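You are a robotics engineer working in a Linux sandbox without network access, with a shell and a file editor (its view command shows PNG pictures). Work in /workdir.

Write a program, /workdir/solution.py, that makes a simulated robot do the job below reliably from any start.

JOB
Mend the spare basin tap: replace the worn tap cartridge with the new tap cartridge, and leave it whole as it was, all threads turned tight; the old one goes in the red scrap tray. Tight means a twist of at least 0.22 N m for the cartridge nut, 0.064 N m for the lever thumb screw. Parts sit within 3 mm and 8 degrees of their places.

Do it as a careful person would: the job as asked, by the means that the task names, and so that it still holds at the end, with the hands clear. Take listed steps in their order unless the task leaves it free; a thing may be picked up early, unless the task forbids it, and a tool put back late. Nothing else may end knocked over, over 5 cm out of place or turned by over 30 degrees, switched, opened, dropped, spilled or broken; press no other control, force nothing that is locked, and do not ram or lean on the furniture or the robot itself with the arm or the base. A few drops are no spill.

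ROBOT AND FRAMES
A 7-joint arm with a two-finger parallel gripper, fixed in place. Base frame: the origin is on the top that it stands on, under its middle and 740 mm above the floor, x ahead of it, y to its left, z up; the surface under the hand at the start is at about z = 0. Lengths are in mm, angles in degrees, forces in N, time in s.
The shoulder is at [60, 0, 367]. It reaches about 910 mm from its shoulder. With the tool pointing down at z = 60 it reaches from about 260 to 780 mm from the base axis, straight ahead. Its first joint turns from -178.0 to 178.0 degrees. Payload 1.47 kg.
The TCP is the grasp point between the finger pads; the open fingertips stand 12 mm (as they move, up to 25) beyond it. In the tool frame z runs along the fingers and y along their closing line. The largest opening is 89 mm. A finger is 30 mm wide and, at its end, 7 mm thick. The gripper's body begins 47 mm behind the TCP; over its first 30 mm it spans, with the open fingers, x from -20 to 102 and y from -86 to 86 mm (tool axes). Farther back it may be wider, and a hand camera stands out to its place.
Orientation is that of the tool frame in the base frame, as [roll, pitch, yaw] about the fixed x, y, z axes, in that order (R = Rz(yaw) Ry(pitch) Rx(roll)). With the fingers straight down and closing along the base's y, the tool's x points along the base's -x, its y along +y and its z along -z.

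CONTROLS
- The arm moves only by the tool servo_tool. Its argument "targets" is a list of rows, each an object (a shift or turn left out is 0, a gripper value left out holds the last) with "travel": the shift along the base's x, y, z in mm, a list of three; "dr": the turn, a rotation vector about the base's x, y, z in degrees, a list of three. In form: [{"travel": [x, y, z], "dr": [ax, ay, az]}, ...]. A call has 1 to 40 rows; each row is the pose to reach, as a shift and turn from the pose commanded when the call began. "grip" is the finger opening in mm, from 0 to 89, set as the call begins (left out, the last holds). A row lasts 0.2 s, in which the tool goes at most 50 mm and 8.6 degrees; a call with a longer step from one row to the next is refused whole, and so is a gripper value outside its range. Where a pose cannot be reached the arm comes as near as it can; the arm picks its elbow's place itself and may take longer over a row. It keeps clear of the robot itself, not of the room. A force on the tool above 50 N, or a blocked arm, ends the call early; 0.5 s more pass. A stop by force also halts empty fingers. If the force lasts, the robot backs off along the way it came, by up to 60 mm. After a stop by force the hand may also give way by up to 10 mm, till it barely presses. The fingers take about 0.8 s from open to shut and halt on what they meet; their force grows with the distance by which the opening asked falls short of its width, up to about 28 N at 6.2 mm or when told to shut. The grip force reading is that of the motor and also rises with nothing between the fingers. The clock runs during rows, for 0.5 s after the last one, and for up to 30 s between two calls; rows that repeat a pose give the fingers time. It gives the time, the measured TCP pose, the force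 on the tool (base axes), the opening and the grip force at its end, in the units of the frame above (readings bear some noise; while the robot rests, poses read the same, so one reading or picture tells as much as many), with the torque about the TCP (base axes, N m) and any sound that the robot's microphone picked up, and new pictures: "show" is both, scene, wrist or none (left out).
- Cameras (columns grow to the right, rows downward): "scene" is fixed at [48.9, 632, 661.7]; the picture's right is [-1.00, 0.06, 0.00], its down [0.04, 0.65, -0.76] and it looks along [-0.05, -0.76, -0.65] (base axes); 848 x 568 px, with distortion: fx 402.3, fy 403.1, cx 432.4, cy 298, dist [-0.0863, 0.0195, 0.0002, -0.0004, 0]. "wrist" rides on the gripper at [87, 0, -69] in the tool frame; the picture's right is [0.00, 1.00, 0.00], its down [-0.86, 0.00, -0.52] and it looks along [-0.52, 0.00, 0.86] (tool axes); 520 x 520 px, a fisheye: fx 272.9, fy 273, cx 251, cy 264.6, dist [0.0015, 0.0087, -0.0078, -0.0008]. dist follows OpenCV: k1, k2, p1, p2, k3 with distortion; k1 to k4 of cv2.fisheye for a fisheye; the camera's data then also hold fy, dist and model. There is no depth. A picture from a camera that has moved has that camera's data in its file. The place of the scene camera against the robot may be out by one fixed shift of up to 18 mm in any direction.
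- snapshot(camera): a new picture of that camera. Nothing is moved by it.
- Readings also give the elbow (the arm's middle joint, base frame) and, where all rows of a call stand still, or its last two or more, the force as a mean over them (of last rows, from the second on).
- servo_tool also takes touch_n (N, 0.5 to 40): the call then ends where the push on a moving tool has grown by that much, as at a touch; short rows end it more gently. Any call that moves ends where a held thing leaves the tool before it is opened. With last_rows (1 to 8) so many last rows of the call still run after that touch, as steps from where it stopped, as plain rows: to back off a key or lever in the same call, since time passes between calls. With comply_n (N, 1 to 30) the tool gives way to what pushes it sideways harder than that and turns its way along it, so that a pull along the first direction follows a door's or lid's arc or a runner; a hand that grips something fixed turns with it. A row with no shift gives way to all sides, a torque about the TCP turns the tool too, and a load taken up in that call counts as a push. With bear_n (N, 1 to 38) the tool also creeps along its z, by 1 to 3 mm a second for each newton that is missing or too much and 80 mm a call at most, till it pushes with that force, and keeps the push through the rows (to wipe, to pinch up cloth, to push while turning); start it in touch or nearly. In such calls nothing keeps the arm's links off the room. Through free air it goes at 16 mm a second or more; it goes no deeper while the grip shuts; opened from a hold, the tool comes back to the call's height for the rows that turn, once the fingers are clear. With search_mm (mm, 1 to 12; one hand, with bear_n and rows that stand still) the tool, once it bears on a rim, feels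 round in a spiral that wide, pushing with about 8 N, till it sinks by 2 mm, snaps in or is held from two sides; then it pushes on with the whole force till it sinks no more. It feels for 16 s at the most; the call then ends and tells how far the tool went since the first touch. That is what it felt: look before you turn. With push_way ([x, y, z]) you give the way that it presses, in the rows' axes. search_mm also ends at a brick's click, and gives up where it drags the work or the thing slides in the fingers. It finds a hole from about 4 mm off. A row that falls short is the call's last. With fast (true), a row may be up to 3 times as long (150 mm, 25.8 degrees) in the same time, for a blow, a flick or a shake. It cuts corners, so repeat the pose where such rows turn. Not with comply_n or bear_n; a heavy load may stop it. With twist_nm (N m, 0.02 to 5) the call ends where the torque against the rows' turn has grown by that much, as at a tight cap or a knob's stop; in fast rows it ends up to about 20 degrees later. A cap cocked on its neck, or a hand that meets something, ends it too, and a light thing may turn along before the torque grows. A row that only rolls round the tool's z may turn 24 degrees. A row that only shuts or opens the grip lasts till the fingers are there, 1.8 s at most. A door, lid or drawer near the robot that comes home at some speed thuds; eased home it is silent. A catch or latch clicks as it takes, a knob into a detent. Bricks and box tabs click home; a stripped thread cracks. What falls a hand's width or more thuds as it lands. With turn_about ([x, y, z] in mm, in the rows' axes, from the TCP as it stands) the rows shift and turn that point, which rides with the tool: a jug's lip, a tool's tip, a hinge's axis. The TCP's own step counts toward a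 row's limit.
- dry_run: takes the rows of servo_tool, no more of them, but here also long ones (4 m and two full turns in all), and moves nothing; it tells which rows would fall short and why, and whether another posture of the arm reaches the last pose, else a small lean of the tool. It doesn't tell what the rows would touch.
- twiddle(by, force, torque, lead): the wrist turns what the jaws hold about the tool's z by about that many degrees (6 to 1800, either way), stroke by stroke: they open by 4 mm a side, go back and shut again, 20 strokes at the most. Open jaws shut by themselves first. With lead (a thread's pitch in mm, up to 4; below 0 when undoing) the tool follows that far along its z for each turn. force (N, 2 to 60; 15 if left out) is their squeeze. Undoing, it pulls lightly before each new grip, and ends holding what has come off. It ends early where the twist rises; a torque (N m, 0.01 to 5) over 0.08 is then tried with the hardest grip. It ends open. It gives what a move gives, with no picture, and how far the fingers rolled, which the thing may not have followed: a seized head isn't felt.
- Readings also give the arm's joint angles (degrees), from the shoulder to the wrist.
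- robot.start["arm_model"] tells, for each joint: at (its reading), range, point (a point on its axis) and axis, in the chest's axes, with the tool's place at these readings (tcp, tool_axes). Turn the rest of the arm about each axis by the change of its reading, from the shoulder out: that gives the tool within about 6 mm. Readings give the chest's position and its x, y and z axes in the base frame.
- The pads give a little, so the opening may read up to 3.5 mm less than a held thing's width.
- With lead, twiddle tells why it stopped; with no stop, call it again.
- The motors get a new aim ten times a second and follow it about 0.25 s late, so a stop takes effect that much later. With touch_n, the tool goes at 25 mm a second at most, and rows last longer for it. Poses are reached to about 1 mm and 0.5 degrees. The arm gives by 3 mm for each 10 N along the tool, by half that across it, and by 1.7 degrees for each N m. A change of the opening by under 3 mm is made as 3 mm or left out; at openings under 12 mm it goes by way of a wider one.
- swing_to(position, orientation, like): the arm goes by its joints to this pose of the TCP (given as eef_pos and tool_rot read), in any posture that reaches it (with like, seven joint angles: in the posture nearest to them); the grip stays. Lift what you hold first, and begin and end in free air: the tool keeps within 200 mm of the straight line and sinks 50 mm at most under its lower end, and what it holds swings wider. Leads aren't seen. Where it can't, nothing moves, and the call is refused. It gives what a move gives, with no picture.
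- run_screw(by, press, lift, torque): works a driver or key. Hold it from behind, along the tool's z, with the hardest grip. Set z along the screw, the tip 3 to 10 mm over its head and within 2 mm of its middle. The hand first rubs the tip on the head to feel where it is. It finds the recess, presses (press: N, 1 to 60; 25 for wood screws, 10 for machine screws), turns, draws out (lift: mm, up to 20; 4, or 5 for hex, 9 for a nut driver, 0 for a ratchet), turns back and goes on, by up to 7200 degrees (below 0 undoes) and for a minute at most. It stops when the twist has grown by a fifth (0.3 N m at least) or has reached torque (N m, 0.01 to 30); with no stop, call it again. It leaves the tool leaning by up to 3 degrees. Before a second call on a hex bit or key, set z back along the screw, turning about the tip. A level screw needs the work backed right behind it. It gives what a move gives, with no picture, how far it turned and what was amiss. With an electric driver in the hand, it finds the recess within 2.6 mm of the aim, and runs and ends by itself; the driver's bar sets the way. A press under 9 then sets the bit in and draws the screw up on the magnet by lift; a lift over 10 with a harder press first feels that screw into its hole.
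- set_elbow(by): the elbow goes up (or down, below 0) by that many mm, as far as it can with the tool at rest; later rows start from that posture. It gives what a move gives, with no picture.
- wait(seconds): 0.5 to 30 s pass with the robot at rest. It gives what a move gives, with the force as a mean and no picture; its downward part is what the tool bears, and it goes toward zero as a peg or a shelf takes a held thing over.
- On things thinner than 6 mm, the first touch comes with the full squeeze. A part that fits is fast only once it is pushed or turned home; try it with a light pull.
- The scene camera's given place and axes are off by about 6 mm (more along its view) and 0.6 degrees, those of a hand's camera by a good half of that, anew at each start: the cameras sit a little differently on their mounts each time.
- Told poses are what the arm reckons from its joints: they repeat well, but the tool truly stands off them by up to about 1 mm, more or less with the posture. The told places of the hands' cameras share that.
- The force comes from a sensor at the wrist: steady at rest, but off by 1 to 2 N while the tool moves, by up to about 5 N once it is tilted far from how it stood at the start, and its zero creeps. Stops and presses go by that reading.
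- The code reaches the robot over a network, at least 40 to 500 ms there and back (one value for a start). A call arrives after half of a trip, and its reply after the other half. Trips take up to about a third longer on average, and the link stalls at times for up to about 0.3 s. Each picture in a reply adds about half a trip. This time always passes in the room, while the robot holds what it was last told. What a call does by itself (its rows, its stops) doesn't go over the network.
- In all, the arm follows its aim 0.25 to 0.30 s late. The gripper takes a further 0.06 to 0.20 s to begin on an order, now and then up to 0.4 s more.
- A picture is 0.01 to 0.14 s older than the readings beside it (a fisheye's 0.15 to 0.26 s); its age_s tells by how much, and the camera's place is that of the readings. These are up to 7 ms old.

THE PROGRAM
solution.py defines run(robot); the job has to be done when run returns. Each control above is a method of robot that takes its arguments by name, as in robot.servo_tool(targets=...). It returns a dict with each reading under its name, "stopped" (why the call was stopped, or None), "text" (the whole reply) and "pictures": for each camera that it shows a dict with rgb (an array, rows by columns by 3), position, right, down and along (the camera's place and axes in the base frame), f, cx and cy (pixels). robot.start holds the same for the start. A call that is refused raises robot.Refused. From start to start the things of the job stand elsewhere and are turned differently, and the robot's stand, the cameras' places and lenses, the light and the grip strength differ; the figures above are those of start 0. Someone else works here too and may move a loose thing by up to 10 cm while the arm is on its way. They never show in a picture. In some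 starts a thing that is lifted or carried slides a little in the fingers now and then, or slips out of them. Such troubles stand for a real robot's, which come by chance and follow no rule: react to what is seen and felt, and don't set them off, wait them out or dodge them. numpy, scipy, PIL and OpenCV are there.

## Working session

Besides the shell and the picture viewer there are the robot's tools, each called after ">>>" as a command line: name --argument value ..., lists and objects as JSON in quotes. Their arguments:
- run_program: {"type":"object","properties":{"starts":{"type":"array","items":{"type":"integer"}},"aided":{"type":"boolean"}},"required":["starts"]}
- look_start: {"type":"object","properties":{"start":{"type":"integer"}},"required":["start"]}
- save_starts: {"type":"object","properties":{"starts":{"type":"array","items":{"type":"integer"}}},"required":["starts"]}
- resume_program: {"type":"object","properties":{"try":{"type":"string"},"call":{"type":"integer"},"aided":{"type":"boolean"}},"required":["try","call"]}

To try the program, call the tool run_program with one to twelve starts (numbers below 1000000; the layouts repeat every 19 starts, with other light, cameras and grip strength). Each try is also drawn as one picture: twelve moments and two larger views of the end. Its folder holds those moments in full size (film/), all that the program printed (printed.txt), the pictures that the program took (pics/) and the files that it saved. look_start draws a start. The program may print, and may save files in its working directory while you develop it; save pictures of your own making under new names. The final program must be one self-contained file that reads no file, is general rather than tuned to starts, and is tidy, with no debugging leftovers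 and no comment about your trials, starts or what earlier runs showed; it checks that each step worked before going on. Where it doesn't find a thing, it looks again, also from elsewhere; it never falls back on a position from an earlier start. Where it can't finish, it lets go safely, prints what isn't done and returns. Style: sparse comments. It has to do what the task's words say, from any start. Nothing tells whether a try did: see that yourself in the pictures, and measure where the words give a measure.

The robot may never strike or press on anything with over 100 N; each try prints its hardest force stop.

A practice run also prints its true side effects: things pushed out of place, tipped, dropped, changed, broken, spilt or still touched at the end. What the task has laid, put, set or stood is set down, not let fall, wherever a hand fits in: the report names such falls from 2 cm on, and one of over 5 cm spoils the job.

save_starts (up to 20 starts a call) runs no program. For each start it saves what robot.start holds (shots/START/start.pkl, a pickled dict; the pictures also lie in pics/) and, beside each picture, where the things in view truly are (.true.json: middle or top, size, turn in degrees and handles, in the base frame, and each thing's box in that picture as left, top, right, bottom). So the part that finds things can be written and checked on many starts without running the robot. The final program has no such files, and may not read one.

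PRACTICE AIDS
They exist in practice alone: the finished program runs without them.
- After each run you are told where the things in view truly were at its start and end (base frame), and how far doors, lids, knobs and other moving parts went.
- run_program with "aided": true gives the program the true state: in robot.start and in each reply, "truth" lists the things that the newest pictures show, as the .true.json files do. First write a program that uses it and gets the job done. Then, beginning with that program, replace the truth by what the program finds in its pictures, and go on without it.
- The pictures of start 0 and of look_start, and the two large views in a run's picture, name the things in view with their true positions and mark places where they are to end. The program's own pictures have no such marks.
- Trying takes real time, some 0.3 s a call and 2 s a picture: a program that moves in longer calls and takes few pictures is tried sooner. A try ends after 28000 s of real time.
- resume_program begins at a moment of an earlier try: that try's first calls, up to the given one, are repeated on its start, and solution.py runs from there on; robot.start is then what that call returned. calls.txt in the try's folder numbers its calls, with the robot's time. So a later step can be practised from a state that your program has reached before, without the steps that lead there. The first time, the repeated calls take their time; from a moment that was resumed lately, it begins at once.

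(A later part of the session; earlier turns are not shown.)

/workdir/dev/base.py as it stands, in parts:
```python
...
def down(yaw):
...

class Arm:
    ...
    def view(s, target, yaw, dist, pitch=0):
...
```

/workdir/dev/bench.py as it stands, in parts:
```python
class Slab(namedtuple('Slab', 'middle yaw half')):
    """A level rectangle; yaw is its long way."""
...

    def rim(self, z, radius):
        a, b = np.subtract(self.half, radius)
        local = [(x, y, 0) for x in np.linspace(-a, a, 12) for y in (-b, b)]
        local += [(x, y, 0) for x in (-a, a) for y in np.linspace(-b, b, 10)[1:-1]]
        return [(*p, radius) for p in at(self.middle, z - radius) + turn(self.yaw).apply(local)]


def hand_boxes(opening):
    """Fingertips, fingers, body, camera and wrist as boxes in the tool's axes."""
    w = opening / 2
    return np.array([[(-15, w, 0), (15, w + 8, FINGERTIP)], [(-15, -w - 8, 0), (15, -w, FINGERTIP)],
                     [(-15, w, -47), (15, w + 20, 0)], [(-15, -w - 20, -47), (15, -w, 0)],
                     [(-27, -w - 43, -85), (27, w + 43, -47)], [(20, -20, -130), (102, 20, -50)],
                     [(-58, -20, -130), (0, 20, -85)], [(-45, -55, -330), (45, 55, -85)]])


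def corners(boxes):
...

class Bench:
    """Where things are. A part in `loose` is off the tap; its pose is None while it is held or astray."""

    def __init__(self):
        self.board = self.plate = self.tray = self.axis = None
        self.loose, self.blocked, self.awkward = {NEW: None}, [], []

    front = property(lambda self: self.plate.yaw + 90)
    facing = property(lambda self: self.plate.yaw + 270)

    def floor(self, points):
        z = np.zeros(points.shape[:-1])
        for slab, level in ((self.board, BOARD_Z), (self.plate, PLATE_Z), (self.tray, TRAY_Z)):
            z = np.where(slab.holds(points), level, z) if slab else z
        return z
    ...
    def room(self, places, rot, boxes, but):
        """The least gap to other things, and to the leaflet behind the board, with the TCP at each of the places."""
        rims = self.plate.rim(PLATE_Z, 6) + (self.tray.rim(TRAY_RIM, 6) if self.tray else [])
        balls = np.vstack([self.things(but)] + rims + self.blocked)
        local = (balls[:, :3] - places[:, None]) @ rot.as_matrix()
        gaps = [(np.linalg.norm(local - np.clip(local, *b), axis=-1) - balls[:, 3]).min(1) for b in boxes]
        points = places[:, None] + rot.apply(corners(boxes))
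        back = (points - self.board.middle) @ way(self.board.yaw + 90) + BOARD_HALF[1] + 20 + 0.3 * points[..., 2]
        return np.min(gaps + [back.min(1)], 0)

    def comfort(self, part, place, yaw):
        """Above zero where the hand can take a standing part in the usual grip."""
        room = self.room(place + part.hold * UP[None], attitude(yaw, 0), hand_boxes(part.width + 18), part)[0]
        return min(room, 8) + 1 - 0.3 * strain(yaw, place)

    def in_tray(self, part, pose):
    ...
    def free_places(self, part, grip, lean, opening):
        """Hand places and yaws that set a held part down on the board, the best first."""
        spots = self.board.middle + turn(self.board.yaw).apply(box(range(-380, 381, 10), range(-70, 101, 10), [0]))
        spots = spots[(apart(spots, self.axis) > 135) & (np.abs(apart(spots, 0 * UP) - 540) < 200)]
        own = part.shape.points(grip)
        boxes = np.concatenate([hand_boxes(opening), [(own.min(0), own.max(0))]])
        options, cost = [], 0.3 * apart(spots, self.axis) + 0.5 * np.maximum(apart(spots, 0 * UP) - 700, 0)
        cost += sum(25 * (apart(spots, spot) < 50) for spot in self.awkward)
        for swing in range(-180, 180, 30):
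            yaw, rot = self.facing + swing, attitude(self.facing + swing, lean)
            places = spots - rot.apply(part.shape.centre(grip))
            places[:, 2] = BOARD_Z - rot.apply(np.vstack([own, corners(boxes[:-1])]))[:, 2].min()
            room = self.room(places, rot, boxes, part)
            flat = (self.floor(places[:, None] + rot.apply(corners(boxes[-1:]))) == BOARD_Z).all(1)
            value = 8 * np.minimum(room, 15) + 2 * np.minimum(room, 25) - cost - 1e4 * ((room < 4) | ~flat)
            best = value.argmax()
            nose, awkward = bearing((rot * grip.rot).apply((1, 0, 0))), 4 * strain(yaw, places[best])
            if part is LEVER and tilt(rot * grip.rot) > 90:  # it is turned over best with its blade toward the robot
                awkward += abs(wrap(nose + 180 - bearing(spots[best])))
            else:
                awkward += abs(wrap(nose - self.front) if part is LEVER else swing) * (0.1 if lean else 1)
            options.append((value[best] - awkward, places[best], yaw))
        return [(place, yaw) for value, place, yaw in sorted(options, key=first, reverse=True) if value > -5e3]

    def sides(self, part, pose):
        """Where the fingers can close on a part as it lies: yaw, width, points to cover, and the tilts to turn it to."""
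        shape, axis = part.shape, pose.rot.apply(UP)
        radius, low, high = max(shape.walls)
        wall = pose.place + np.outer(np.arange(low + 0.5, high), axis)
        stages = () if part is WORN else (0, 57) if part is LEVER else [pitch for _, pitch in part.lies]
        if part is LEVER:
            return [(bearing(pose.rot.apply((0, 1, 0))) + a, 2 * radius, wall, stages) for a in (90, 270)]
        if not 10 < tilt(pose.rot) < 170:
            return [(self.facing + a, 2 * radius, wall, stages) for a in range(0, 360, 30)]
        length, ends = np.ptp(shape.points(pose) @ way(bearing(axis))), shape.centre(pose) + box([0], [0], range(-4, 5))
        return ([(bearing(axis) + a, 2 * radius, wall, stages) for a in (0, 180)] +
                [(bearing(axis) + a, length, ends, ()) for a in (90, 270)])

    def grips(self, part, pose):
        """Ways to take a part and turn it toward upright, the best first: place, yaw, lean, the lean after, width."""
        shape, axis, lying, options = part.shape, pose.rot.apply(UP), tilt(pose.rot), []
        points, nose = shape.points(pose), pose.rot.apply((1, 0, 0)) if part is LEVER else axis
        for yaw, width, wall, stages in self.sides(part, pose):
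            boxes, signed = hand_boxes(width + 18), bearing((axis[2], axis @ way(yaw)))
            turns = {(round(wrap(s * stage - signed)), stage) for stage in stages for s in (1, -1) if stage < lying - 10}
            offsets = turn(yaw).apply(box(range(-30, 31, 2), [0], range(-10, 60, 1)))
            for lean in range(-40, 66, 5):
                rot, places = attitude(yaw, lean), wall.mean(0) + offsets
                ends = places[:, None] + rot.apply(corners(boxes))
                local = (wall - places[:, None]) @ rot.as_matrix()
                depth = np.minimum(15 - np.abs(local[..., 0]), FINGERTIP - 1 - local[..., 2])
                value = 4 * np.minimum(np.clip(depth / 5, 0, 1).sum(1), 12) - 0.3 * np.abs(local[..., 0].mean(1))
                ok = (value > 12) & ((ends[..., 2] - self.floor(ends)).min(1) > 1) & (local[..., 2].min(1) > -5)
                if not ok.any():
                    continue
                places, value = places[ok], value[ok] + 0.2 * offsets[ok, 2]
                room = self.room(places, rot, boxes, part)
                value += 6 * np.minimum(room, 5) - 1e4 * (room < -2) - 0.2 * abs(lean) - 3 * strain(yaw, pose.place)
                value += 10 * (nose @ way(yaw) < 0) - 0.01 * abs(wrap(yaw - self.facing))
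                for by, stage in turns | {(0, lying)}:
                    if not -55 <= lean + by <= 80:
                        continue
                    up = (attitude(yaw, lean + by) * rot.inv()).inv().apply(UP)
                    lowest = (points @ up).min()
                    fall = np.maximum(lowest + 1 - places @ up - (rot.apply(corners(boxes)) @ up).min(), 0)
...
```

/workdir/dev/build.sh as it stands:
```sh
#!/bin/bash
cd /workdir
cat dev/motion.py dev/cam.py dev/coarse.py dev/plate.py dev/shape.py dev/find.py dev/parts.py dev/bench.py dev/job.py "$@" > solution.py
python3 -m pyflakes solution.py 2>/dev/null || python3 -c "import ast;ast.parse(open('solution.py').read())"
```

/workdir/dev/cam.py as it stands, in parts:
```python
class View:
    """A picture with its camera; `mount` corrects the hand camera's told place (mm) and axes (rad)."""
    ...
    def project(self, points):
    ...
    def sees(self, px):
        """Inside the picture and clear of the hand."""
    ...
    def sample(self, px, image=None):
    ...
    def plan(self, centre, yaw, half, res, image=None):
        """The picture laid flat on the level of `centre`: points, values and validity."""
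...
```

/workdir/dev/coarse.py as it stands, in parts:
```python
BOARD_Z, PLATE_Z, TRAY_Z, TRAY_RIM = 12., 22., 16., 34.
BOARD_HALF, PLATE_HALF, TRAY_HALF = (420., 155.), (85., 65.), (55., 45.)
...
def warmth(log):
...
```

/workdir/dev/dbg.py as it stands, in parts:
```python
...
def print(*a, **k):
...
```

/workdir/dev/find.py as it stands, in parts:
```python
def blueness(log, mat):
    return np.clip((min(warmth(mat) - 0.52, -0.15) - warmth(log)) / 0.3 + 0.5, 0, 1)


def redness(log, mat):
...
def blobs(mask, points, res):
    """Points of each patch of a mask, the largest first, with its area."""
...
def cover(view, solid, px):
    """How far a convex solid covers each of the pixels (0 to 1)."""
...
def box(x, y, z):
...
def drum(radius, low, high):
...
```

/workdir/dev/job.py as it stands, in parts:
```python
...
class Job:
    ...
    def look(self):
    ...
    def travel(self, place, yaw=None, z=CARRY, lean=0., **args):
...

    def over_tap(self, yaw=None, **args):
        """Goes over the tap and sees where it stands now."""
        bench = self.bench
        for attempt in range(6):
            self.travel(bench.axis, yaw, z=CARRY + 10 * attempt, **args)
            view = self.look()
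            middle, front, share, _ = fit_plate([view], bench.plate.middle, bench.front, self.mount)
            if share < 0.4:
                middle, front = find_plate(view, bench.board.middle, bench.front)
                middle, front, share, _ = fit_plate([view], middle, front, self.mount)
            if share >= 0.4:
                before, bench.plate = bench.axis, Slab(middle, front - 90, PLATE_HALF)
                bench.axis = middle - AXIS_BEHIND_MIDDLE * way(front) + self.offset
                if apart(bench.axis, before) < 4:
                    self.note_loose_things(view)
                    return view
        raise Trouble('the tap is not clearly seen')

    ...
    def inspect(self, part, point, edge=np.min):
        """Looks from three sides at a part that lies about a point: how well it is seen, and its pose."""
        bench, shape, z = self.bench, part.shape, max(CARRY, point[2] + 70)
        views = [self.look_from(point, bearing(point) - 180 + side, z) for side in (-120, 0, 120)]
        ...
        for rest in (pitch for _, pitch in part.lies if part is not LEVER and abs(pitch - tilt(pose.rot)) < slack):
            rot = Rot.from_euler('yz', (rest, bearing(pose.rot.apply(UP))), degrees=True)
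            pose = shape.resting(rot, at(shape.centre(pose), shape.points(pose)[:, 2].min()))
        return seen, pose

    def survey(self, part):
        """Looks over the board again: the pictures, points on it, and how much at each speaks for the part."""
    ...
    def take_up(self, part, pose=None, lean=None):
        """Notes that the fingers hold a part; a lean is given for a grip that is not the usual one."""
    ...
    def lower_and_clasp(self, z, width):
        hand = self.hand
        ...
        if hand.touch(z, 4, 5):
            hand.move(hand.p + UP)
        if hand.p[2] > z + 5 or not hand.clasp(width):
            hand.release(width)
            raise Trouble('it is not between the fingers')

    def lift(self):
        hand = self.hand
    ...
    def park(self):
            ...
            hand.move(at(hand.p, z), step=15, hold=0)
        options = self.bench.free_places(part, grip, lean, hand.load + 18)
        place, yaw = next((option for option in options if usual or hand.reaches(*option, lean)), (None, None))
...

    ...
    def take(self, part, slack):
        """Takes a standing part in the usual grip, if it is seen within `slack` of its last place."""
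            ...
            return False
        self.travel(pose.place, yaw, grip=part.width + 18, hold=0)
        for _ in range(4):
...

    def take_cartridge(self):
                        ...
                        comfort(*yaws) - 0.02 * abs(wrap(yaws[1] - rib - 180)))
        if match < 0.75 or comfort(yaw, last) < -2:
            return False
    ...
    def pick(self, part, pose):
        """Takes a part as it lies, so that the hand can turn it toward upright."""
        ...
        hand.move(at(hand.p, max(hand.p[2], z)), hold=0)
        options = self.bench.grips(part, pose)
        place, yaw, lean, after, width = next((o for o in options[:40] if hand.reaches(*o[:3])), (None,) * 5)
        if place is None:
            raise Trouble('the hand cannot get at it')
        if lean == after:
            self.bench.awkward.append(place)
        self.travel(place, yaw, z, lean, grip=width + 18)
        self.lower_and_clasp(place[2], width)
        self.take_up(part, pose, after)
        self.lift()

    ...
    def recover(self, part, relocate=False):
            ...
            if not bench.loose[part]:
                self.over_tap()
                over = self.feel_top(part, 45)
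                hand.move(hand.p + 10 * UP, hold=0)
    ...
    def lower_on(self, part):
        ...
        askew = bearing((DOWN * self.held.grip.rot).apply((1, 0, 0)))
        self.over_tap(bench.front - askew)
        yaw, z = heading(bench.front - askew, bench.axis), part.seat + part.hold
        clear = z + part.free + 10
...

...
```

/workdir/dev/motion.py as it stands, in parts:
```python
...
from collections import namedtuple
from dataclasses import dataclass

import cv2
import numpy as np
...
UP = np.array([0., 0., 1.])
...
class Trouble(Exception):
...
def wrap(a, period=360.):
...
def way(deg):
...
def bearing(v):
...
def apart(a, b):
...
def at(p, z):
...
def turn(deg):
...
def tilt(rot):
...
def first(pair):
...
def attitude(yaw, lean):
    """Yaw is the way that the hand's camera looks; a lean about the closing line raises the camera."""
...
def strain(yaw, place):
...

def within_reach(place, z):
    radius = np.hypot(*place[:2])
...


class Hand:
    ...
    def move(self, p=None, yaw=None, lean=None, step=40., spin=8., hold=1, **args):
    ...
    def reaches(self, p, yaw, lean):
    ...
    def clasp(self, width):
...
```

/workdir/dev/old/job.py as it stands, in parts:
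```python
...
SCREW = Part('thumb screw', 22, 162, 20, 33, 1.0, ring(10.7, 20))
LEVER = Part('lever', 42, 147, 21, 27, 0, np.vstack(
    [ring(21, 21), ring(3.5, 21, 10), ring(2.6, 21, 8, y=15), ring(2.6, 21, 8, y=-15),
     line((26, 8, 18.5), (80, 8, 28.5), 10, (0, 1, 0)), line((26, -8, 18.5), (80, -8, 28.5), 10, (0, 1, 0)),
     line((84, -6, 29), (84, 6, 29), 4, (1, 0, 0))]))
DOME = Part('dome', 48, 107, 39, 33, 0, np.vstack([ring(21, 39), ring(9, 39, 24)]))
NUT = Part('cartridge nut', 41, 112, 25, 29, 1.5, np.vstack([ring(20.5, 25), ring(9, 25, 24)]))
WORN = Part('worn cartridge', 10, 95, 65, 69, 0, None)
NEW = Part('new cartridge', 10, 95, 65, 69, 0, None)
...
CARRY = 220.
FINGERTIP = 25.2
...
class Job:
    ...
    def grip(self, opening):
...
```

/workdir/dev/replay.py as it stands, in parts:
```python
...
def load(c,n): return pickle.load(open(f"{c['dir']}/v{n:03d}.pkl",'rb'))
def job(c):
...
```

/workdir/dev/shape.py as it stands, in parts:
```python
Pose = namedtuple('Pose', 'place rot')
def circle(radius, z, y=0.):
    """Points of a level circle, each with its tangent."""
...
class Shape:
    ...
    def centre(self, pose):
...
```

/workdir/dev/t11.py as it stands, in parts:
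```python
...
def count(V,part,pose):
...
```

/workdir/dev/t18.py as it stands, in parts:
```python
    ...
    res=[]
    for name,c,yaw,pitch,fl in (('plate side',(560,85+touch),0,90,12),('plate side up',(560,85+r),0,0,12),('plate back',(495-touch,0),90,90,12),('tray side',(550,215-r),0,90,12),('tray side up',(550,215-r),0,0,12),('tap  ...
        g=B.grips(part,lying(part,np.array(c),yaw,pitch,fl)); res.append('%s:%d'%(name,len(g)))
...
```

```bash
cd /workdir; cat > dev/t22.py <<'E'
exec(open('/workdir/dev/replay.py').read())
def solid(inset,r):
    return np.vstack([np.vstack([circle(r,z)[:,:3]+(sx*(55-i-r),sy*(45-i-r),0) for sx in(1,-1) for sy in (1,-1)]) for z,i in ((12,inset),(34,0))])
def fit_tray(view,mat,x,S):
    X,Y,w,h=cv2.boundingRect(view.project(drum(80,12,34)+at(x,0)).astype(np.float32))
    px=np.mgrid[X:X+w:2,Y:Y+h:2].reshape(2,-1).T.astype(float); px=px[view.sees(px)]
    red=redness(view.sample(px),mat)
    r=least_squares(lambda x: cover(view,turn(x[2]).apply(S)+at(x,0),px)-red,x,diff_step=None,x_scale=1,jac='2-point',max_nfev=30)
    return r.x,(r.fun**2).sum()/(red**2).sum()
R={}
for d in sorted(glob.glob('/workdir/runs/019_*')):
    c=dict(dir=d); files=sorted(int(f.split('/v')[-1][:-4]) for f in glob.glob(d+'/v*.pkl')); T={}
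    for n in files[:6]: T.update(load(c,n)['truth'])
    b=T['tap repair board']; mount=load(c,files[7])['mount']
    ns=files[:6]+[int(m.group(1)) for l in open(d+'/log.txt') for m in [re.match(r'#(\d+) look \S*over_t',l)] if m][:7]
    line=''
    for n in ns:
        x=load(c,n); v=View(x['pic'],mount); t=x['truth'].get('red scrap tray')
        if not t: continue
        _,log,ok=v.plan(at(b['centre'],12),b['yaw'],(400,140),8); mat=np.median(log[ok],0)
        points,log,ok=v.plan(at(b['centre'],30),b['yaw'],(470,200),2)
        for patch,area in blobs((redness(log,mat)>0.5)&ok,points,2)[:1]:
            (X,Y),size,angle=cv2.minAreaRect(patch[:,:2].astype(np.float32))
            if area>6000 and min(size)>80 and 100<max(size)<135:
                x0=np.array([X,Y,angle if size[0]>size[1] else angle+90]); tr=np.r_[t['centre'][:2],t['yaw']]
                e=lambda x:(*(x[:2]-tr[:2]),wrap(x[2]-tr[2],180))
                R.setdefault('rect',[]).append((*e(x0),0))
                line+=' | %.1f,%.1f,%.0f'%e(x0)
                for k in ((0,6),(0,10),(4,10)):
                    t0=time.time(); x1,m=fit_tray(v,mat,x0,solid(*k)); R.setdefault(k,[]).append((*e(x1),m))
                    if k==(0,10): line+=' > %.1f,%.1f,%.0f'%e(x1)
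    print(d[-7:],line[:330],flush=True)
for k in R: a=np.array(R[k]); print(k,len(a),np.percentile(np.hypot(a[:,0],a[:,1]),[50,90,100]),np.percentile(np.abs(a[:,2]),[50,90,100]),np.median(a[:,3]))
E
timeout 570 python3 dev/t22.py
```

```text
start62  | -5.0,-2.5,0 > -4.5,-2.5,0 | -4.2,0.8,-0 > -3.1,3.1,-0 | -2.8,-2.8,0 > -6.8,4.0,0 | -2.0,-2.5,-0 > -5.1,7.2,4 | -3.1,-1.3,-1 > -5.9,5.2,6 | -1.8,-3.6,-1 > -5.4,5.6,7 | -2.0,-2.3,-1 > -4.8,5.7,7 | -2.8,-2.3,-1 > -5.8,5.1,5 | -1.2,-3.6,-1 > -4.9,5.3,5 | -2.6,-1.8,-0 > -6.4,6.1,6 | -4.1,2.7,0 > -2.7,2.4,-0
start63  | -6.0,-2.2,0 > -5.8,-2.2,0 | -2.5,-2.9,0 > -3.3,-2.4,-1 | -6.0,-0.8,0 > -7.1,3.0,-0 | 0.4,-2.9,0 > -4.4,0.6,2 | -1.8,-2.2,0 > -5.5,1.4,2 | -1.8,-2.2,0 > -5.0,0.5,1 | -2.5,-1.5,0 > -5.1,-0.4,2 | -1.8,-2.2,0 > -2.7,-2.0,1 | -1.0,-1.5,0 > -3.6,2.1,0 | -1.0,-2.9,0 > -5.5,1.0,0 | -3.9,-0.1,0 > -2.4,0.1,-1
start64  | -0.3,1.6,0 > 0.0,2.5,-0 | 2.5,1.6,0 > 1.5,3.9,-1 | 1.8,0.9,0 > 1.7,1.8,-1 | 3.2,2.3,0 > -2.2,7.7,-1 | 3.9,1.6,0 > -1.2,5.8,3 | 3.2,2.3,0 > -2.0,7.0,1 | 3.2,1.3,0 > -0.8,2.2,2 | 3.2,1.3,0 > -2.5,5.1,0 | 3.2,1.3,-0 > -0.4,4.2,1 | 3.2,1.3,0 > -1.7,5.5,4 | -1.8,2.0,0 > 0.9,2.2,0
start65  | 1.0,-3.0,0 > 1.1,-1.1,0 | 1.0,0.0,0 > 0.4,1.9,-0 | 5.0,-1.0,0 > 5.0,0.9,0 | 3.0,0.0,0 > -4.3,0.3,2 | 3.0,0.0,0 > -4.5,-0.1,-0 | 3.0,0.0,0 > -3.9,0.2,0 | 3.0,0.0,0 > -1.8,-0.7,2 | 3.0,0.0,0 > -2.0,0.5,1 | 3.0,0.0,0 > -2.9,-0.2,-0 | 3.0,0.0,0 > -2.6,-0.2,3 | -3.0,-2.0,0 > -0.8,-0.2,-0
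start66  | -2.0,-3.0,0 > -1.8,-2.0,3 | -0.2,2.7,1 > 0.0,3.3,1 | 0.1,-0.8,1 > 0.3,1.2,-0 | 1.8,-4.7,1 > -2.4,4.8,5 | 1.5,-5.2,1 > 1.4,-5.3,1 | 1.8,-6.1,1 > -2.1,5.3,4 | 2.3,-4.9,1 > -0.4,3.3,-1 | 1.5,-5.2,1 > -0.4,1.1,-1 | 2.3,-6.4,1 > 2.3,-6.4,1 | 1.6,-5.7,1 > 1.6,-5.7,1 | -0.9,2.0,1 > 1.3,2.6,0
start67  | -3.2,-2.2,0 > -8.7,1.6,-0 | -0.3,-2.2,0 > -0.6,-0.9,-0 | -3.2,-0.8,0 > -3.2,-0.8,-0 | 1.1,-0.8,0 > -3.2,1.6,1 | 0.4,-1.5,0 > -4.8,2.3,0 | 1.1,-0.8,0 > -3.6,1.6,1 | 1.8,-1.5,0 > -3.3,3.6,4 | 0.4,-0.1,0 > -3.7,4.9,1 | 0.4,-0.1,0 > -4.3,3.2,-0 | 0.4,-1.1,0 > -4.5,3.7,1 | -1.8,1.0,0 > 0.5,1.5,-0
start68  | -3.2,-2.2,0 > -4.7,1.3,0 | 0.4,-2.9,0 > -0.8,-1.4,-1 | 0.4,-4.3,0 > -1.0,-0.8,-1 | 1.1,-2.2,0 > -3.4,2.4,1 | 0.4,-2.9,-0 > -3.4,0.9,-1 | 1.1,-3.6,0 > -5.6,2.2,0 | 1.1,-3.6,0 > -4.1,2.5,-0 | 0.4,-2.9,0 > -4.2,2.8,-1 | 1.1,-3.6,0 > 1.6,-3.4,0 | 1.1,-3.6,-0 > -3.8,2.0,1 | -2.5,-1.5,0 > -0.0,-0.9,0
start69  | -1.9,-0.4,-1 > -1.9,2.7,-0 | 1.4,-4.1,-1 > -1.2,0.7,-0 | -0.7,1.1,-0 > -1.6,1.6,-0 | 2.6,-1.7,0 > 2.5,-1.7,-0 | 0.6,1.1,-0 > -4.9,2.5,3 | 0.9,1.1,0 > -4.4,2.7,1 | 0.2,1.3,-0 > -4.3,2.3,0 | 0.7,1.6,-0 > -0.7,2.2,1 | 1.5,2.1,-1 > -0.6,4.1,-1 | 0.7,1.2,-1 > -3.6,3.2,0 | 0.1,1.2,-1 > -3.0,2.1,-2 | -0.9,-0.5,-1 > -0.2,1.0,-1
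start70  | -1.0,-0.1,0 > -1.2,0.2,-0 | 1.1,-2.2,0 > 2.6,-2.2,-0 | 2.5,-0.8,0 > -2.4,3.6,0 | 2.5,-0.8,0 > -1.0,3.1,1 | 2.5,-0.8,0 > -0.5,2.3,1 | 1.8,-0.1,0 > -0.9,2.9,1 | 1.8,-0.1,0 > 0.8,1.8,2 | 3.2,-0.1,0 > -0.5,4.2,1 | 1.8,-0.1,0 > -1.1,1.4,1 | -0.3,2.0,0 > 2.4,1.9,-1
start71  | -2.5,-5.7,0 > -2.6,-5.7,0 | -1.0,-4.3,0 > -2.0,-3.7,0 | -1.8,-6.4,0 > -1.8,-6.4,-0 | -1.0,-4.3,0 > -7.2,0.1,1 | -1.0,-2.9,0 > -4.1,0.2,1 | -1.0,-2.9,0 > -3.0,0.2,-0 | -1.0,-2.9,0 > -5.2,0.8,2 | -1.0,-2.9,0 > -6.1,1.6,1 | -1.0,-2.9,0 > -1.5,-2.7,0 | -1.0,-2.9,0 > -4.1,-0.2,0 | -3.2,0.6,0 > -1.1,0.1,-0
start72  | -2.8,-0.8,0 > -3.5,-0.3,-0 | 0.1,-0.8,-0 > -1.0,0.5,0 | -1.3,-2.2,0 > -0.5,2.6,-3 | 1.5,-0.8,0 > -3.7,2.9,2 | 1.5,-0.8,0 > -3.4,2.7,2 | 1.5,-0.8,0 > -4.5,4.2,0 | 1.5,-0.8,0 > -3.8,2.8,4 | 1.5,-0.8,0 > -1.3,4.1,3 | 0.8,-0.1,-0 > -4.1,3.5,3 | 1.5,-0.8,0 > -3.9,1.3,1 | -3.5,2.7,0 > -0.7,2.7,-0
start73  | 1.1,-3.6,0 > 0.0,-0.4,-1 | 3.2,-4.3,0 > -1.2,2.5,-0 | 4.6,-2.9,0 > -1.2,3.1,-0 | 4.6,-4.3,0 > -2.2,2.3,-0 | 4.6,-2.9,0 > -1.1,2.8,1 | 3.9,-2.2,0 > -0.8,3.1,-0 | 3.9,-2.2,0 > -1.1,2.2,3 | 4.6,-2.9,0 > -1.5,3.1,-1 | 4.6,-2.9,0 > -0.3,3.0,-0 | -0.3,0.6,0 > 2.1,-0.6,-0
rect 131 [3.04 5.45 6.78] [0.   1.03 1.43] 0.0
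(0, 6) 131 [ 3.74  6.3  10.07] [ 0.6   3.71 12.62] 0.06148589666409227
(0, 10) 131 [4.1  6.78 8.87] [0.73 3.31 7.25] 0.04094750390657301
(4, 10) 131 [2.82 4.86 7.56] [0.52 2.17 9.96] 0.031407540821240705
```

```bash
cd /workdir; python3 - <<'E'
import re
def sub(f,a,b):
    s=open(f).read(); assert s.count(a)==1,(f,a,s.count(a)); open(f,'w').write(s.replace(a,b))
sub('dev/find.py',"np.clip((min(warmth(mat) - 0.52, -0.15) - warmth(log)) / 0.3 + 0.5, 0, 1)","np.clip((warmth(mat - log) - 0.33) / 0.3, 0, 1)")
sub('dev/motion.py','''def within_reach(place, z):''','''def stretch(place, rot):
    """How far the wrist lies beyond the arm's reach with the TCP high over a place."""
    wrist = at(place, 260) - rot.apply(270 * UP)
    return max(np.hypot(np.hypot(*wrist[:2]) - 60, wrist[2] - 367) - 720, 0)


def within_reach(place, z):''')
B='dev/bench.py'
sub(B,'''    def rim(self, z, radius):
        a, b = np.subtract(self.half, radius)
''','''    def rim(self, z, inset, radius=6):
        a, b = np.subtract(self.half, inset)
''')
sub(B,"self.tray.rim(TRAY_RIM, 6)","self.tray.rim(TRAY_RIM, 2)")
sub(B,'''    """Where things are. A part in `loose` is off the tap; its pose is None while it is held or astray."""
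''','''    """Where things are. A part in `loose` is off the tap; its pose is None while it is held or astray.

    `blocked` holds unseen obstacles, `cramped` the places a part had to be moved from, and `snags` the places and
    yaws at which the open fingers were stopped on their way down.
    """
''')
sub(B,"self.loose, self.blocked, self.awkward = {NEW: None}, [], []","self.loose, self.blocked, self.cramped, self.snags = {NEW: None}, [], [], []")
sub(B,"for spot in self.awkward)","for spot in self.cramped)")
sub(B,'''    def comfort(self, part, place, yaw):
        """Above zero where the hand can take a standing part in the usual grip."""
        room = self.room(place + part.hold * UP[None], attitude(yaw, 0), hand_boxes(part.width + 18), part)[0]
        return min(room, 8) + 1 - 0.3 * strain(yaw, place)
''','''    def snagged(self, places, yaw):
        return sum((apart(places, place) < 12) * (abs(wrap(yaw - was, 180)) < 25) for place, was in self.snags)

    def comfort(self, part, place, yaw):
        """Above zero where the hand can take a standing part in the usual grip."""
        rot = attitude(yaw, 0)
        room = self.room(place + part.hold * UP[None], rot, hand_boxes(part.width + SPARE), part)[0]
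        return min(room, 8) + 1 - 0.3 * strain(yaw, place) - stretch(place, rot) - 12 * self.snagged(place, yaw)
''')
sub(B,"0.5 * np.maximum(apart(spots, 0 * UP) - 700, 0)","0.6 * np.maximum(apart(spots, 0 * UP) - 660, 0)")
s=open(B).read(); s=s[:s.index("    def sides(self")]+'''    def sides(self, part, pose):
        """Where the fingers can close on a part as it lies: yaw, width, points to cover, tilts to turn it to."""
        shape, axis = part.shape, pose.rot.apply(UP)
        radius, low, high = max(shape.walls)
        wall = pose.place + np.outer(np.arange(low + 0.5, high), axis)
        stages = () if part is WORN else (0, 57) if part is LEVER else [pitch for _, pitch in part.lies]
        if part is LEVER:
            yaws = bearing(pose.rot.apply((0, 1, 0))) + np.array([90, 270])
            blade = pose.place + pose.rot.apply(np.linspace(*shape.blade, 61)[18:25])
            return [(yaw, *side) for yaw in yaws for side in ((2 * radius, wall, stages), (16, blade, ()))]
        if not 10 < tilt(pose.rot) < 170:
            return [(self.facing + a, 2 * radius, wall, stages) for a in range(0, 360, 30)]
        length, ends = np.ptp(shape.points(pose) @ way(bearing(axis))), shape.centre(pose) + box([0], [0], range(-4, 5))
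        return ([(bearing(axis) + a, 2 * radius, wall, stages) for a in (0, 180)] +
                [(bearing(axis) + a, length, ends, ()) for a in (90, 270)])

    def holds(self, part, wall, yaw, lean, opening):
        """Places of the TCP at which the pads cover the points of `wall`, and how good each is."""
        rot, boxes = attitude(yaw, lean), hand_boxes(opening)
        places = wall.mean(0) + turn(yaw).apply(box(range(-30, 31, 2), [0], range(-10, 60)))
        local = (wall - places[:, None]) @ rot.as_matrix()
        depth = np.minimum(15 - np.abs(local[..., 0]), FINGERTIP - 1 - local[..., 2])
        value = 4 * np.minimum(np.clip(depth / 5, 0, 1).sum(1), 12) - 0.3 * np.abs(local[..., 0].mean(1))
        ok = (value > 12) & (local[..., 2].min(1) > -5)
        ends = places[ok, None] + rot.apply(corners(boxes))
        ok[ok] = (ends[..., 2] - self.floor(ends)).min(1) > 1
        places, value = places[ok], value[ok]
        room = self.room(places, rot, boxes, part)
        value += 6 * np.minimum(room, 5) - 1e4 * (room < -2) + 0.2 * (places - wall.mean(0))[:, 2] - 0.2 * abs(lean)
        value -= 3 * strain(yaw, wall[0]) + 5 * stretch(wall[0], rot) + 50 * self.snagged(places, yaw)
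        return places, value

    def grips(self, part, pose):
        """Ways to take a part and turn it toward upright, the best first."""
        shape, axis, lying, options = part.shape, pose.rot.apply(UP), tilt(pose.rot), []
        points, nose = shape.points(pose), pose.rot.apply((1, 0, 0)) if part is LEVER else axis
        for (yaw, width, wall, stages), spare, lean in product(self.sides(part, pose), (SPARE, 10), range(-40, 66, 5)):
            places, value = self.holds(part, wall, yaw, lean, width + spare)
            value += 2 * spare + 10 * (nose @ way(yaw) < 0) - 0.01 * abs(wrap(yaw - self.facing))
            rot, signed = attitude(yaw, lean), bearing((axis[2], axis @ way(yaw)))
            turns = {(round(wrap(s * end - signed)), end) for end in stages for s in (1, -1) if end < lying - 10}
            for by, end in turns | {(0, lying)}:
                if not (len(places) and -55 <= lean + by <= 80):
                    continue
                up = (rot * attitude(yaw, lean + by).inv()).apply(UP)
                lowest, tips = (points @ up).min(), (rot.apply(corners(hand_boxes(width + spare))) @ up).min()
                fall = np.maximum(lowest + 1 - places @ up - tips, 0)
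                sinks = shape.centre(pose) @ up - lowest - shape.middle[2]
                allowed = (fall <= (25 if end == 57 else 0)) & ((by == 0) | (sinks < 20))
                worth = value + (60 + 0.3 * (lying - end)) * (by != 0) - 0.2 * abs(lean + by) - fall - 1e4 * ~allowed
                options.append((worth.max(), Grip(places[worth.argmax()], yaw, lean, lean + by, width, spare)))
        return [grip for worth, grip in sorted(options, key=first, reverse=True) if worth > -5e3]
'''
s=s.replace("def hand_boxes(opening):","Grip = namedtuple('Grip', 'place yaw lean lean_after width spare')\n\n\ndef hand_boxes(opening):")
open(B,'w').write(s)
sub('dev/motion.py',"from dataclasses import dataclass\n","from dataclasses import dataclass\nfrom itertools import product\n")
sub('dev/motion.py',"degrees=True)\n\n\nclass Trouble","degrees=True)\nSPARE = 18.  # by which the fingers open wider than what they take\n\n\nclass Trouble")
sub('dev/motion.py',"grip=width + 18","grip=width + SPARE")
J='dev/job.py'
s=open(J).read().replace("width + 18","width + SPARE").replace("hand.load + 18","hand.load + SPARE"); open(J,'w').write(s)
sub(J,'''    def over_tap(self, yaw=None, **args):''','''    def over_tap(self, **args):''')
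sub(J,'''        for attempt in range(6):
            self.travel(bench.axis, yaw, z=CARRY + 10 * attempt, **args)
''','''        for side, up in ((0, 0), (0, 0), (30, 10), (-30, 20), (0, 40), (0, 40)):
            self.travel(bench.axis, bench.facing + side, CARRY + up, **args)
''')
sub(J,'''        self.over_tap(yaw, grip=part.width + SPARE)
''','''        self.over_tap(grip=part.width + SPARE)
        self.travel(self.bench.axis, yaw, hold=0)
''')
sub(J,"        self.over_tap(bench.front - askew)\n","        self.over_tap()\n")
sub(J,'''            hand.move(hand.p + UP)
        if hand.p[2] > z + 5 or not hand.clasp(width):
''','''            hand.move(hand.p + UP)
        if hand.p[2] > z + 5:
            self.bench.snags.append((hand.p, hand.yaw))
            raise Trouble('the fingers meet something')
        if not hand.clasp(width):
''')
sub(J,'''        options = self.bench.grips(part, pose)
        place, yaw, lean, after, width = next((o for o in options[:40] if hand.reaches(*o[:3])), (None,) * 5)
        if place is None:
            raise Trouble('the hand cannot get at it')
        if lean == after:
            self.bench.awkward.append(place)
        self.travel(place, yaw, z, lean, grip=width + SPARE)
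        self.lower_and_clasp(place[2], width)
        self.take_up(part, pose, after)
''','''        grip = next((grip for grip in self.bench.grips(part, pose)[:40] if hand.reaches(*grip[:3])), None)
        if not grip:
            raise Trouble('the hand cannot get at it')
        if grip.lean == grip.lean_after:
            self.bench.cramped.append(grip.place)
        self.travel(grip.place, grip.yaw, z, grip.lean, grip=grip.width + grip.spare)
        self.lower_and_clasp(grip.place[2], grip.width)
        self.take_up(part, pose, grip.lean_after)
''')
sub(J,"if match < 0.75 or","if match < 0.78 or")
E
sed -i 's/^for name,c,yaw/for name,c,yaw/' dev/t18.py; time python3 dev/t18.py
cat > dev/t23.py <<'E'
exec(open('/workdir/dev/replay.py').read())
B=Bench(); B.board=Slab(np.array([520,500,12.]),0,BOARD_HALF); B.axis=np.array([520,485,0.]); B.plate=Slab(B.axis+25*way(90),0,PLATE_HALF)
B.loose={p:None for p in (SCREW,LEVER,DOME,NUT,NEW)}
for tray in ((252,534),(249,530),(256,536)):
    B.tray=Slab(np.array([*tray,0.]),144.5,TRAY_HALF); B.snags=[]
    pose=Pose(np.array([149.7,529.3,12.]),turn(87))
    print(B.comfort(LEVER,pose.place,267)); t=time.time(); print(B.grips(LEVER,pose)[:2],time.time()-t)
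    B.snags=[(pose.place,267)]; print(B.grips(LEVER,pose)[:2])
t=time.time(); print(B.grips(NUT,Pose(np.array([789.5,-151,12.]),turn(87)))[:3],time.time()-t)
E
python3 dev/t23.py; grep -h -o "'tap lever'.\{0,300\}" -r shots/0/*.true.json shots/0/pics/*.true.json 2>/dev/null | head -2; python3 - <<'E'
import pickle
print(pickle.load(open('/workdir/runs/019_start69/v265.pkl','rb'))['truth']['tap lever'])
E
```

```text
new cartridge ['plate side:42', 'plate side up:379', 'plate back:10', 'tray side:113', 'tray side up:496', 'tap side:23', 'tap up:96', 'under spout:44', 'under spout2:46', 'tray mid:102', 'tray edge:102', 'tray corner up:508']
cartridge nut ['plate side:146', 'plate side up:374', 'plate back:10', 'tray side:130', 'tray side up:204', 'tap side:28', 'tap up:78', 'under spout:30', 'under spout2:66', 'tray mid:184', 'tray edge:186', 'tray corner up:499']
dome ['plate side:154', 'plate side up:392', 'plate back:12', 'tray side:179', 'tray side up:492', 'tap side:30', 'tap up:100', 'under spout:32', 'under spout2:62', 'tray mid:186', 'tray edge:188', 'tray corner up:506']
thumb screw ['plate side:42', 'plate side up:180', 'plate back:10', 'tray side:70', 'tray side up:101', 'tap side:22', 'tap up:34', 'under spout:13', 'under spout2:72', 'tray mid:208', 'tray edge:180', 'tray corner up:251']
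-5.0
[Grip(place=array([151.97, 572.59,  50.52]), yaw=np.float64(267.0), lean=0, lean_after=0, width=16, spare=18.0), Grip(place=array([152.07, 574.59,  50.52]), yaw=np.float64(267.0), lean=-5, lean_after=-5, width=16, spare=18.0)] 1.3730418682098389
[Grip(place=array([151.97, 572.59,  50.52]), yaw=np.float64(267.0), lean=0, lean_after=0, width=16, spare=18.0), Grip(place=array([152.07, 574.59,  50.52]), yaw=np.float64(267.0), lean=-5, lean_after=-5, width=16, spare=18.0)]
-5.0
[Grip(place=array([151.97, 572.59,  50.52]), yaw=np.float64(267.0), lean=0, lean_after=0, width=16, spare=18.0), Grip(place=array([152.07, 574.59,  50.52]), yaw=np.float64(267.0), lean=-5, lean_after=-5, width=16, spare=18.0)] 1.2416725158691406
[Grip(place=array([151.97, 572.59,  50.52]), yaw=np.float64(267.0), lean=0, lean_after=0, width=16, spare=18.0), Grip(place=array([152.07, 574.59,  50.52]), yaw=np.float64(267.0), lean=-5, lean_after=-5, width=16, spare=18.0)]
-4.999961149412883
[Grip(place=array([151.97, 572.59,  50.52]), yaw=np.float64(267.0), lean=0, lean_after=0, width=16, spare=18.0), Grip(place=array([152.07, 574.59,  50.52]), yaw=np.float64(267.0), lean=-5, lean_after=-5, width=16, spare=18.0)] 1.2604482173919678
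[Grip(place=array([151.97, 572.59,  50.52]), yaw=np.float64(267.0), lean=0, lean_after=0, width=16, spare=18.0), Grip(place=array([152.07, 574.59,  50.52]), yaw=np.float64(267.0), lean=-5, lean_after=-5, width=16, spare=18.0)]
[] 7.690020561218262
{'name': 'tap lever', 'centre': [151.0, 561.0, 27.0], 'size': [42.0, 105.0, 30.0], 'yaw': 177.0, 'tilt': 0, 'foot_top_z': [12.0, 42.0]}
real	2m21.156s
user	2m13.710s
sys	0m7.256s
```

```bash
cd /workdir; cat > dev/e9.py <<'E'


def _run(robot):
    job = Job(robot); B = job.bench
    job.mount = np.r_[0.02, -1.75, 1.44, np.radians([0.22, -0.13, 0.])]
    B.board = Slab(np.array([520, 500, 12.]), 0, BOARD_HALF); B.axis = np.array([520, 486.3, 0.]); B.plate = Slab(B.axis + 25 * way(90), 0, PLATE_HALF)
    B.tray = Slab(np.array([252, 534, 0.]), 144.5, TRAY_HALF)
    B.loose = {LEVER: None, SCREW: Pose(np.array([380, 564, 12.]), turn(0)), WORN: Pose(np.array([253, 534, 16.]), turn(0))}
    job.hand.move(at(job.hand.p, 260), grip=89)
    seen, pose = job.inspect(LEVER, np.array([150, 529, 12.]))
    job.pick(LEVER, pose)
    job.look()
    job.park()
    job.look()
    print(job.take(LEVER, 10))
    job.look()
E
dev/build.sh dev/dbg.py dev/e9.py
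```

```text
(no output)
```

>>> resume_program --try "019_start69" --call 261 --aided true

```text
start 69: the program ran to its end; ended at 551 s after 38 calls; force stops 0; side effects: wt lever is still touched; picture: runs/020_start69/film.png
truly, at the start (base frame, mm): new tap cartridge middle [353.0, 474.0, 45.0], turned -102.0 degrees; tap dome middle [520.0, 485.0, 127.0], turned 180.0 degrees; tap lever middle [520.0, 518.0, 162.0], turned 180.0 degrees; lever thumb screw middle [520.0, 485.0, 172.0], turned 180.0 degrees; red scrap tray inside top [249.0, 530.0, 16.0], turned 145.0 degrees; red scrap tray middle [249.0, 530.0, 23.0], turned 145.0 degrees; tap leaflet middle [494.0, 166.0, 133.0], turned 164.0 degrees
truly, at the end (base frame, mm): new tap cartridge middle [520.0, 486.0, 127.0], turned 180.0 degrees; cartridge nut middle [520.0, 485.0, 124.0], turned 90.0 degrees; tap dome middle [520.0, 485.0, 127.0], turned 180.0 degrees; tap lever middle [381.0, 471.0, 208.0], turned -179.0 degrees; lever thumb screw middle [380.0, 564.0, 22.0], turned 126.0 degrees; worn tap cartridge middle [253.0, 534.0, 49.0], turned 180.0 degrees; red scrap tray inside top [249.0, 530.0, 16.0], turned 145.0 degrees; spare basin tap middle [520.0, 523.0, 66.0], turned -180.0 degrees; red scrap tray middle [249.0, 530.0, 23.0], turned 145.0 degrees; tap repair board middle [520.0, 500.0, 6.0], turned -180.0 degrees; tap leaflet middle [494.0, 166.0, 133.0], turned 164.0 degrees
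True
```

```bash
cd /workdir; python3 dev/show.py 020_start69 0 100 "lever" "= quality" | cut -c1-240
```

```text
#1 {'grip': 89} p[141.4,435,259.3] r[-179.9,0.1,89.9] F[-0.4,-0.2,0] M[0.03,-0.06,0] op88.9/0.1
#3 look  lever [151,561,27] y177 t0
 = fit_pose (46.9,'[149.26 529.44 9.95] tilt 1 axis -45 x 86.5')
 == inspect ['lever'] (0.33,'[149.26 529.44 12.26] tilt 1 axis -45 x 86.5') cpu 7.2
#8 pick p[150.4,529.6,259.5] r[179.9,-0.2,-165.8] F[-0.7,-0.1,0.1] M[0,-0.1,0.01] op88.9/0.1
 == grips ['lever'] [Grip(place=[152.09,572.53,51.14],yaw=266.50,lean=0,lean_after=0,width=16,spare=18.0),Grip(place=[152.21,574.53,51.14],yaw=266.50,lean=-5,lean_after=-5,width=16,spare=18.0),Grip(place=[151.97,570.53,51.14],yaw=266.50,lea
#9 dry_run reaches<pick every row is in reach
#10 travel<pick {'grip': 34.0} p[152.7,573,259.4] r[-179.8,0,86.6] F[-0.7,-0.4,-0.2] M[0.04,-0.1,0] op34.1/0.1
#11 lower_and_clasp<pick p[152.6,573.1,95.9] r[-179.8,0,86.6] F[-0.4,-0.1,-0.3] M[0.01,-0.05,0.01] op34.1/0.1
#12 touch<lower_and_clasp<pick {'touch_n': 4} p[152.4,573,50.7] r[-179.8,0,86.6] F[-0.5,-0.2,0.1] M[0.02,-0.07,0] op34.1/0.1
#13 clasp<lower_and_clasp<pick {'grip': 0} p[152.3,573,50.6] r[-179.7,-0.1,86.6] F[-0.9,0,0.2] M[0.04,-0.05,0] op17.9/26.0
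#14 lift<pick {'touch_n': 14} p[152.6,572.9,70.7] r[-179.8,-0.1,86.6] F[-0.8,-0.2,-1.5] M[0.06,-0.11,0] op17.9/25.4
#15 lift<pick p[152.2,572.3,219.8] r[-179.8,0,86.7] F[-0.5,-0.3,-1.4] M[0.07,-0.07,0.01] op17.9/25.9
#16 look  lever [152,560,196] y176 t0
#17 park p[152.2,572.5,279.2] r[-179.7,-0.1,86.7] F[-0.7,-0.1,-1.6] M[0.03,-0.09,0.01] op17.9/26.1
 == free_places ['lever'] [([380.1 ,483.27,51.14],270),([368.45,467.52,51.14],300)]
#18 dry_run reaches<park every row is in reach
#19 travel<park p[380.6,483.1,279.6] r[179.9,-0.1,90.1] F[-0.6,-0.2,-1.3] M[0.08,-0.09,0.01] op17.9/25.9
#20 put_down<park p[380.6,483.4,110.8] r[179.9,-0.1,90.1] F[-0.7,0.2,-1] M[0,-0.09,0.02] op17.9/25.5
#21 touch<put_down<park {'touch_n': 3} p[380.4,484.3,66.6] r[179.9,-0.1,90.1] F[-0.3,0,-1.5] M[0.02,-0.04,0.01] op17.9/25.4
#22 touch<put_down<park {'touch_n': 2} p[380.1,483.6,50.5] r[179.9,0,90.1] F[-0.5,-0.4,0.3] M[0.02,-0.03,0] op17.9/25.6 stopped in row 9: touch
#23 release<put_down<park {'grip': 35.9} p[380.1,483.6,50.5] r[179.9,0,90] F[-0.5,-0.1,0] M[0,-0.07,0] op35.1/0.1
#24 put_down<park p[380.2,483.2,105.8] r[-179.7,-0.3,90] F[-0.5,-0.1,0.1] M[0,-0.06,0] op35.1/0.1
 == put_down [] [379.91 440.42 12.26] tilt 1 axis -41 x 90.0
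#25 look  lever [381,471,27] y180 t0
#26 travel<take p[380.5,483.2,219.6] r[-179.7,-0.3,90.1] F[-0.7,-0.1,-0.1] M[0,-0.1,0] op35.1/0.1
#27 travel<take {'grip': 60.0} p[380.3,440.8,220.2] r[-179.8,-0.4,90.1] F[-0.4,0.2,0.1] M[-0.04,-0.05,0.01] op60.3/0.0
#28 take p[379.6,439.8,94.3] r[-179.8,-0.4,90] F[-0.6,0,-0.1] M[-0.02,-0.08,0.02] op60.3/0.0
 == sight ['lever'] ('[381.91 439.92 12.26] tilt 1 axis -41 x 90.0',[]
#30 take p[381.7,439.2,94.5] r[-179.8,-0.4,90] F[-0.5,-0.3,0] M[0.02,-0.07,0.01] op60.3/0.1
 == sight ['lever'] ('[381.56 440.07 12.26] tilt 1 axis -41 x 90.0',[]
#32 take p[381.7,439.2,94.5] r[-179.8,-0.4,90] F[-0.4,-0.2,0] M[0.02,-0.05,0.02] op60.3/0.1
#33 lower_and_clasp<take p[381.9,439.6,84.7] r[-179.8,-0.4,90.1] F[-0.4,0.1,0] M[-0.02,-0.06,0.02] op60.3/0.0
#34 touch<lower_and_clasp<take {'touch_n': 4} p[382.1,439.9,39.3] r[-179.8,-0.4,90] F[-0.2,0,-0.1] M[-0.01,-0.02,0.02] op60.3/0.1
#35 clasp<lower_and_clasp<take {'grip': 0} p[382.1,440,39.5] r[-179.7,-0.4,90] F[-0.2,-0.2,-0.1] M[0.01,-0.01,0.01] op42.1/25.3
#36 lift<take {'touch_n': 14} p[381.4,440.1,59.1] r[-179.8,-0.4,90] F[-0.6,0.1,-1.4] M[-0.03,-0.08,0.01] op42.1/26.3
#37 lift<take p[381.1,439.9,219.8] r[-179.7,-0.4,90.1] F[-0.2,0.2,-1.7] M[-0.06,-0.02,0] op42.1/25.7
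 == take ['lever'] True
True
#38 look  lever [381,471,208] y-179 t0
```

```bash
cd /workdir; sed -i 's/(16, blade, ())/(18, blade, ())/' dev/bench.py; dev/build.sh dev/dbg.py dev/inject.py; cp solution.py dev/old/sol_021.py
```

```text
(no output)
```

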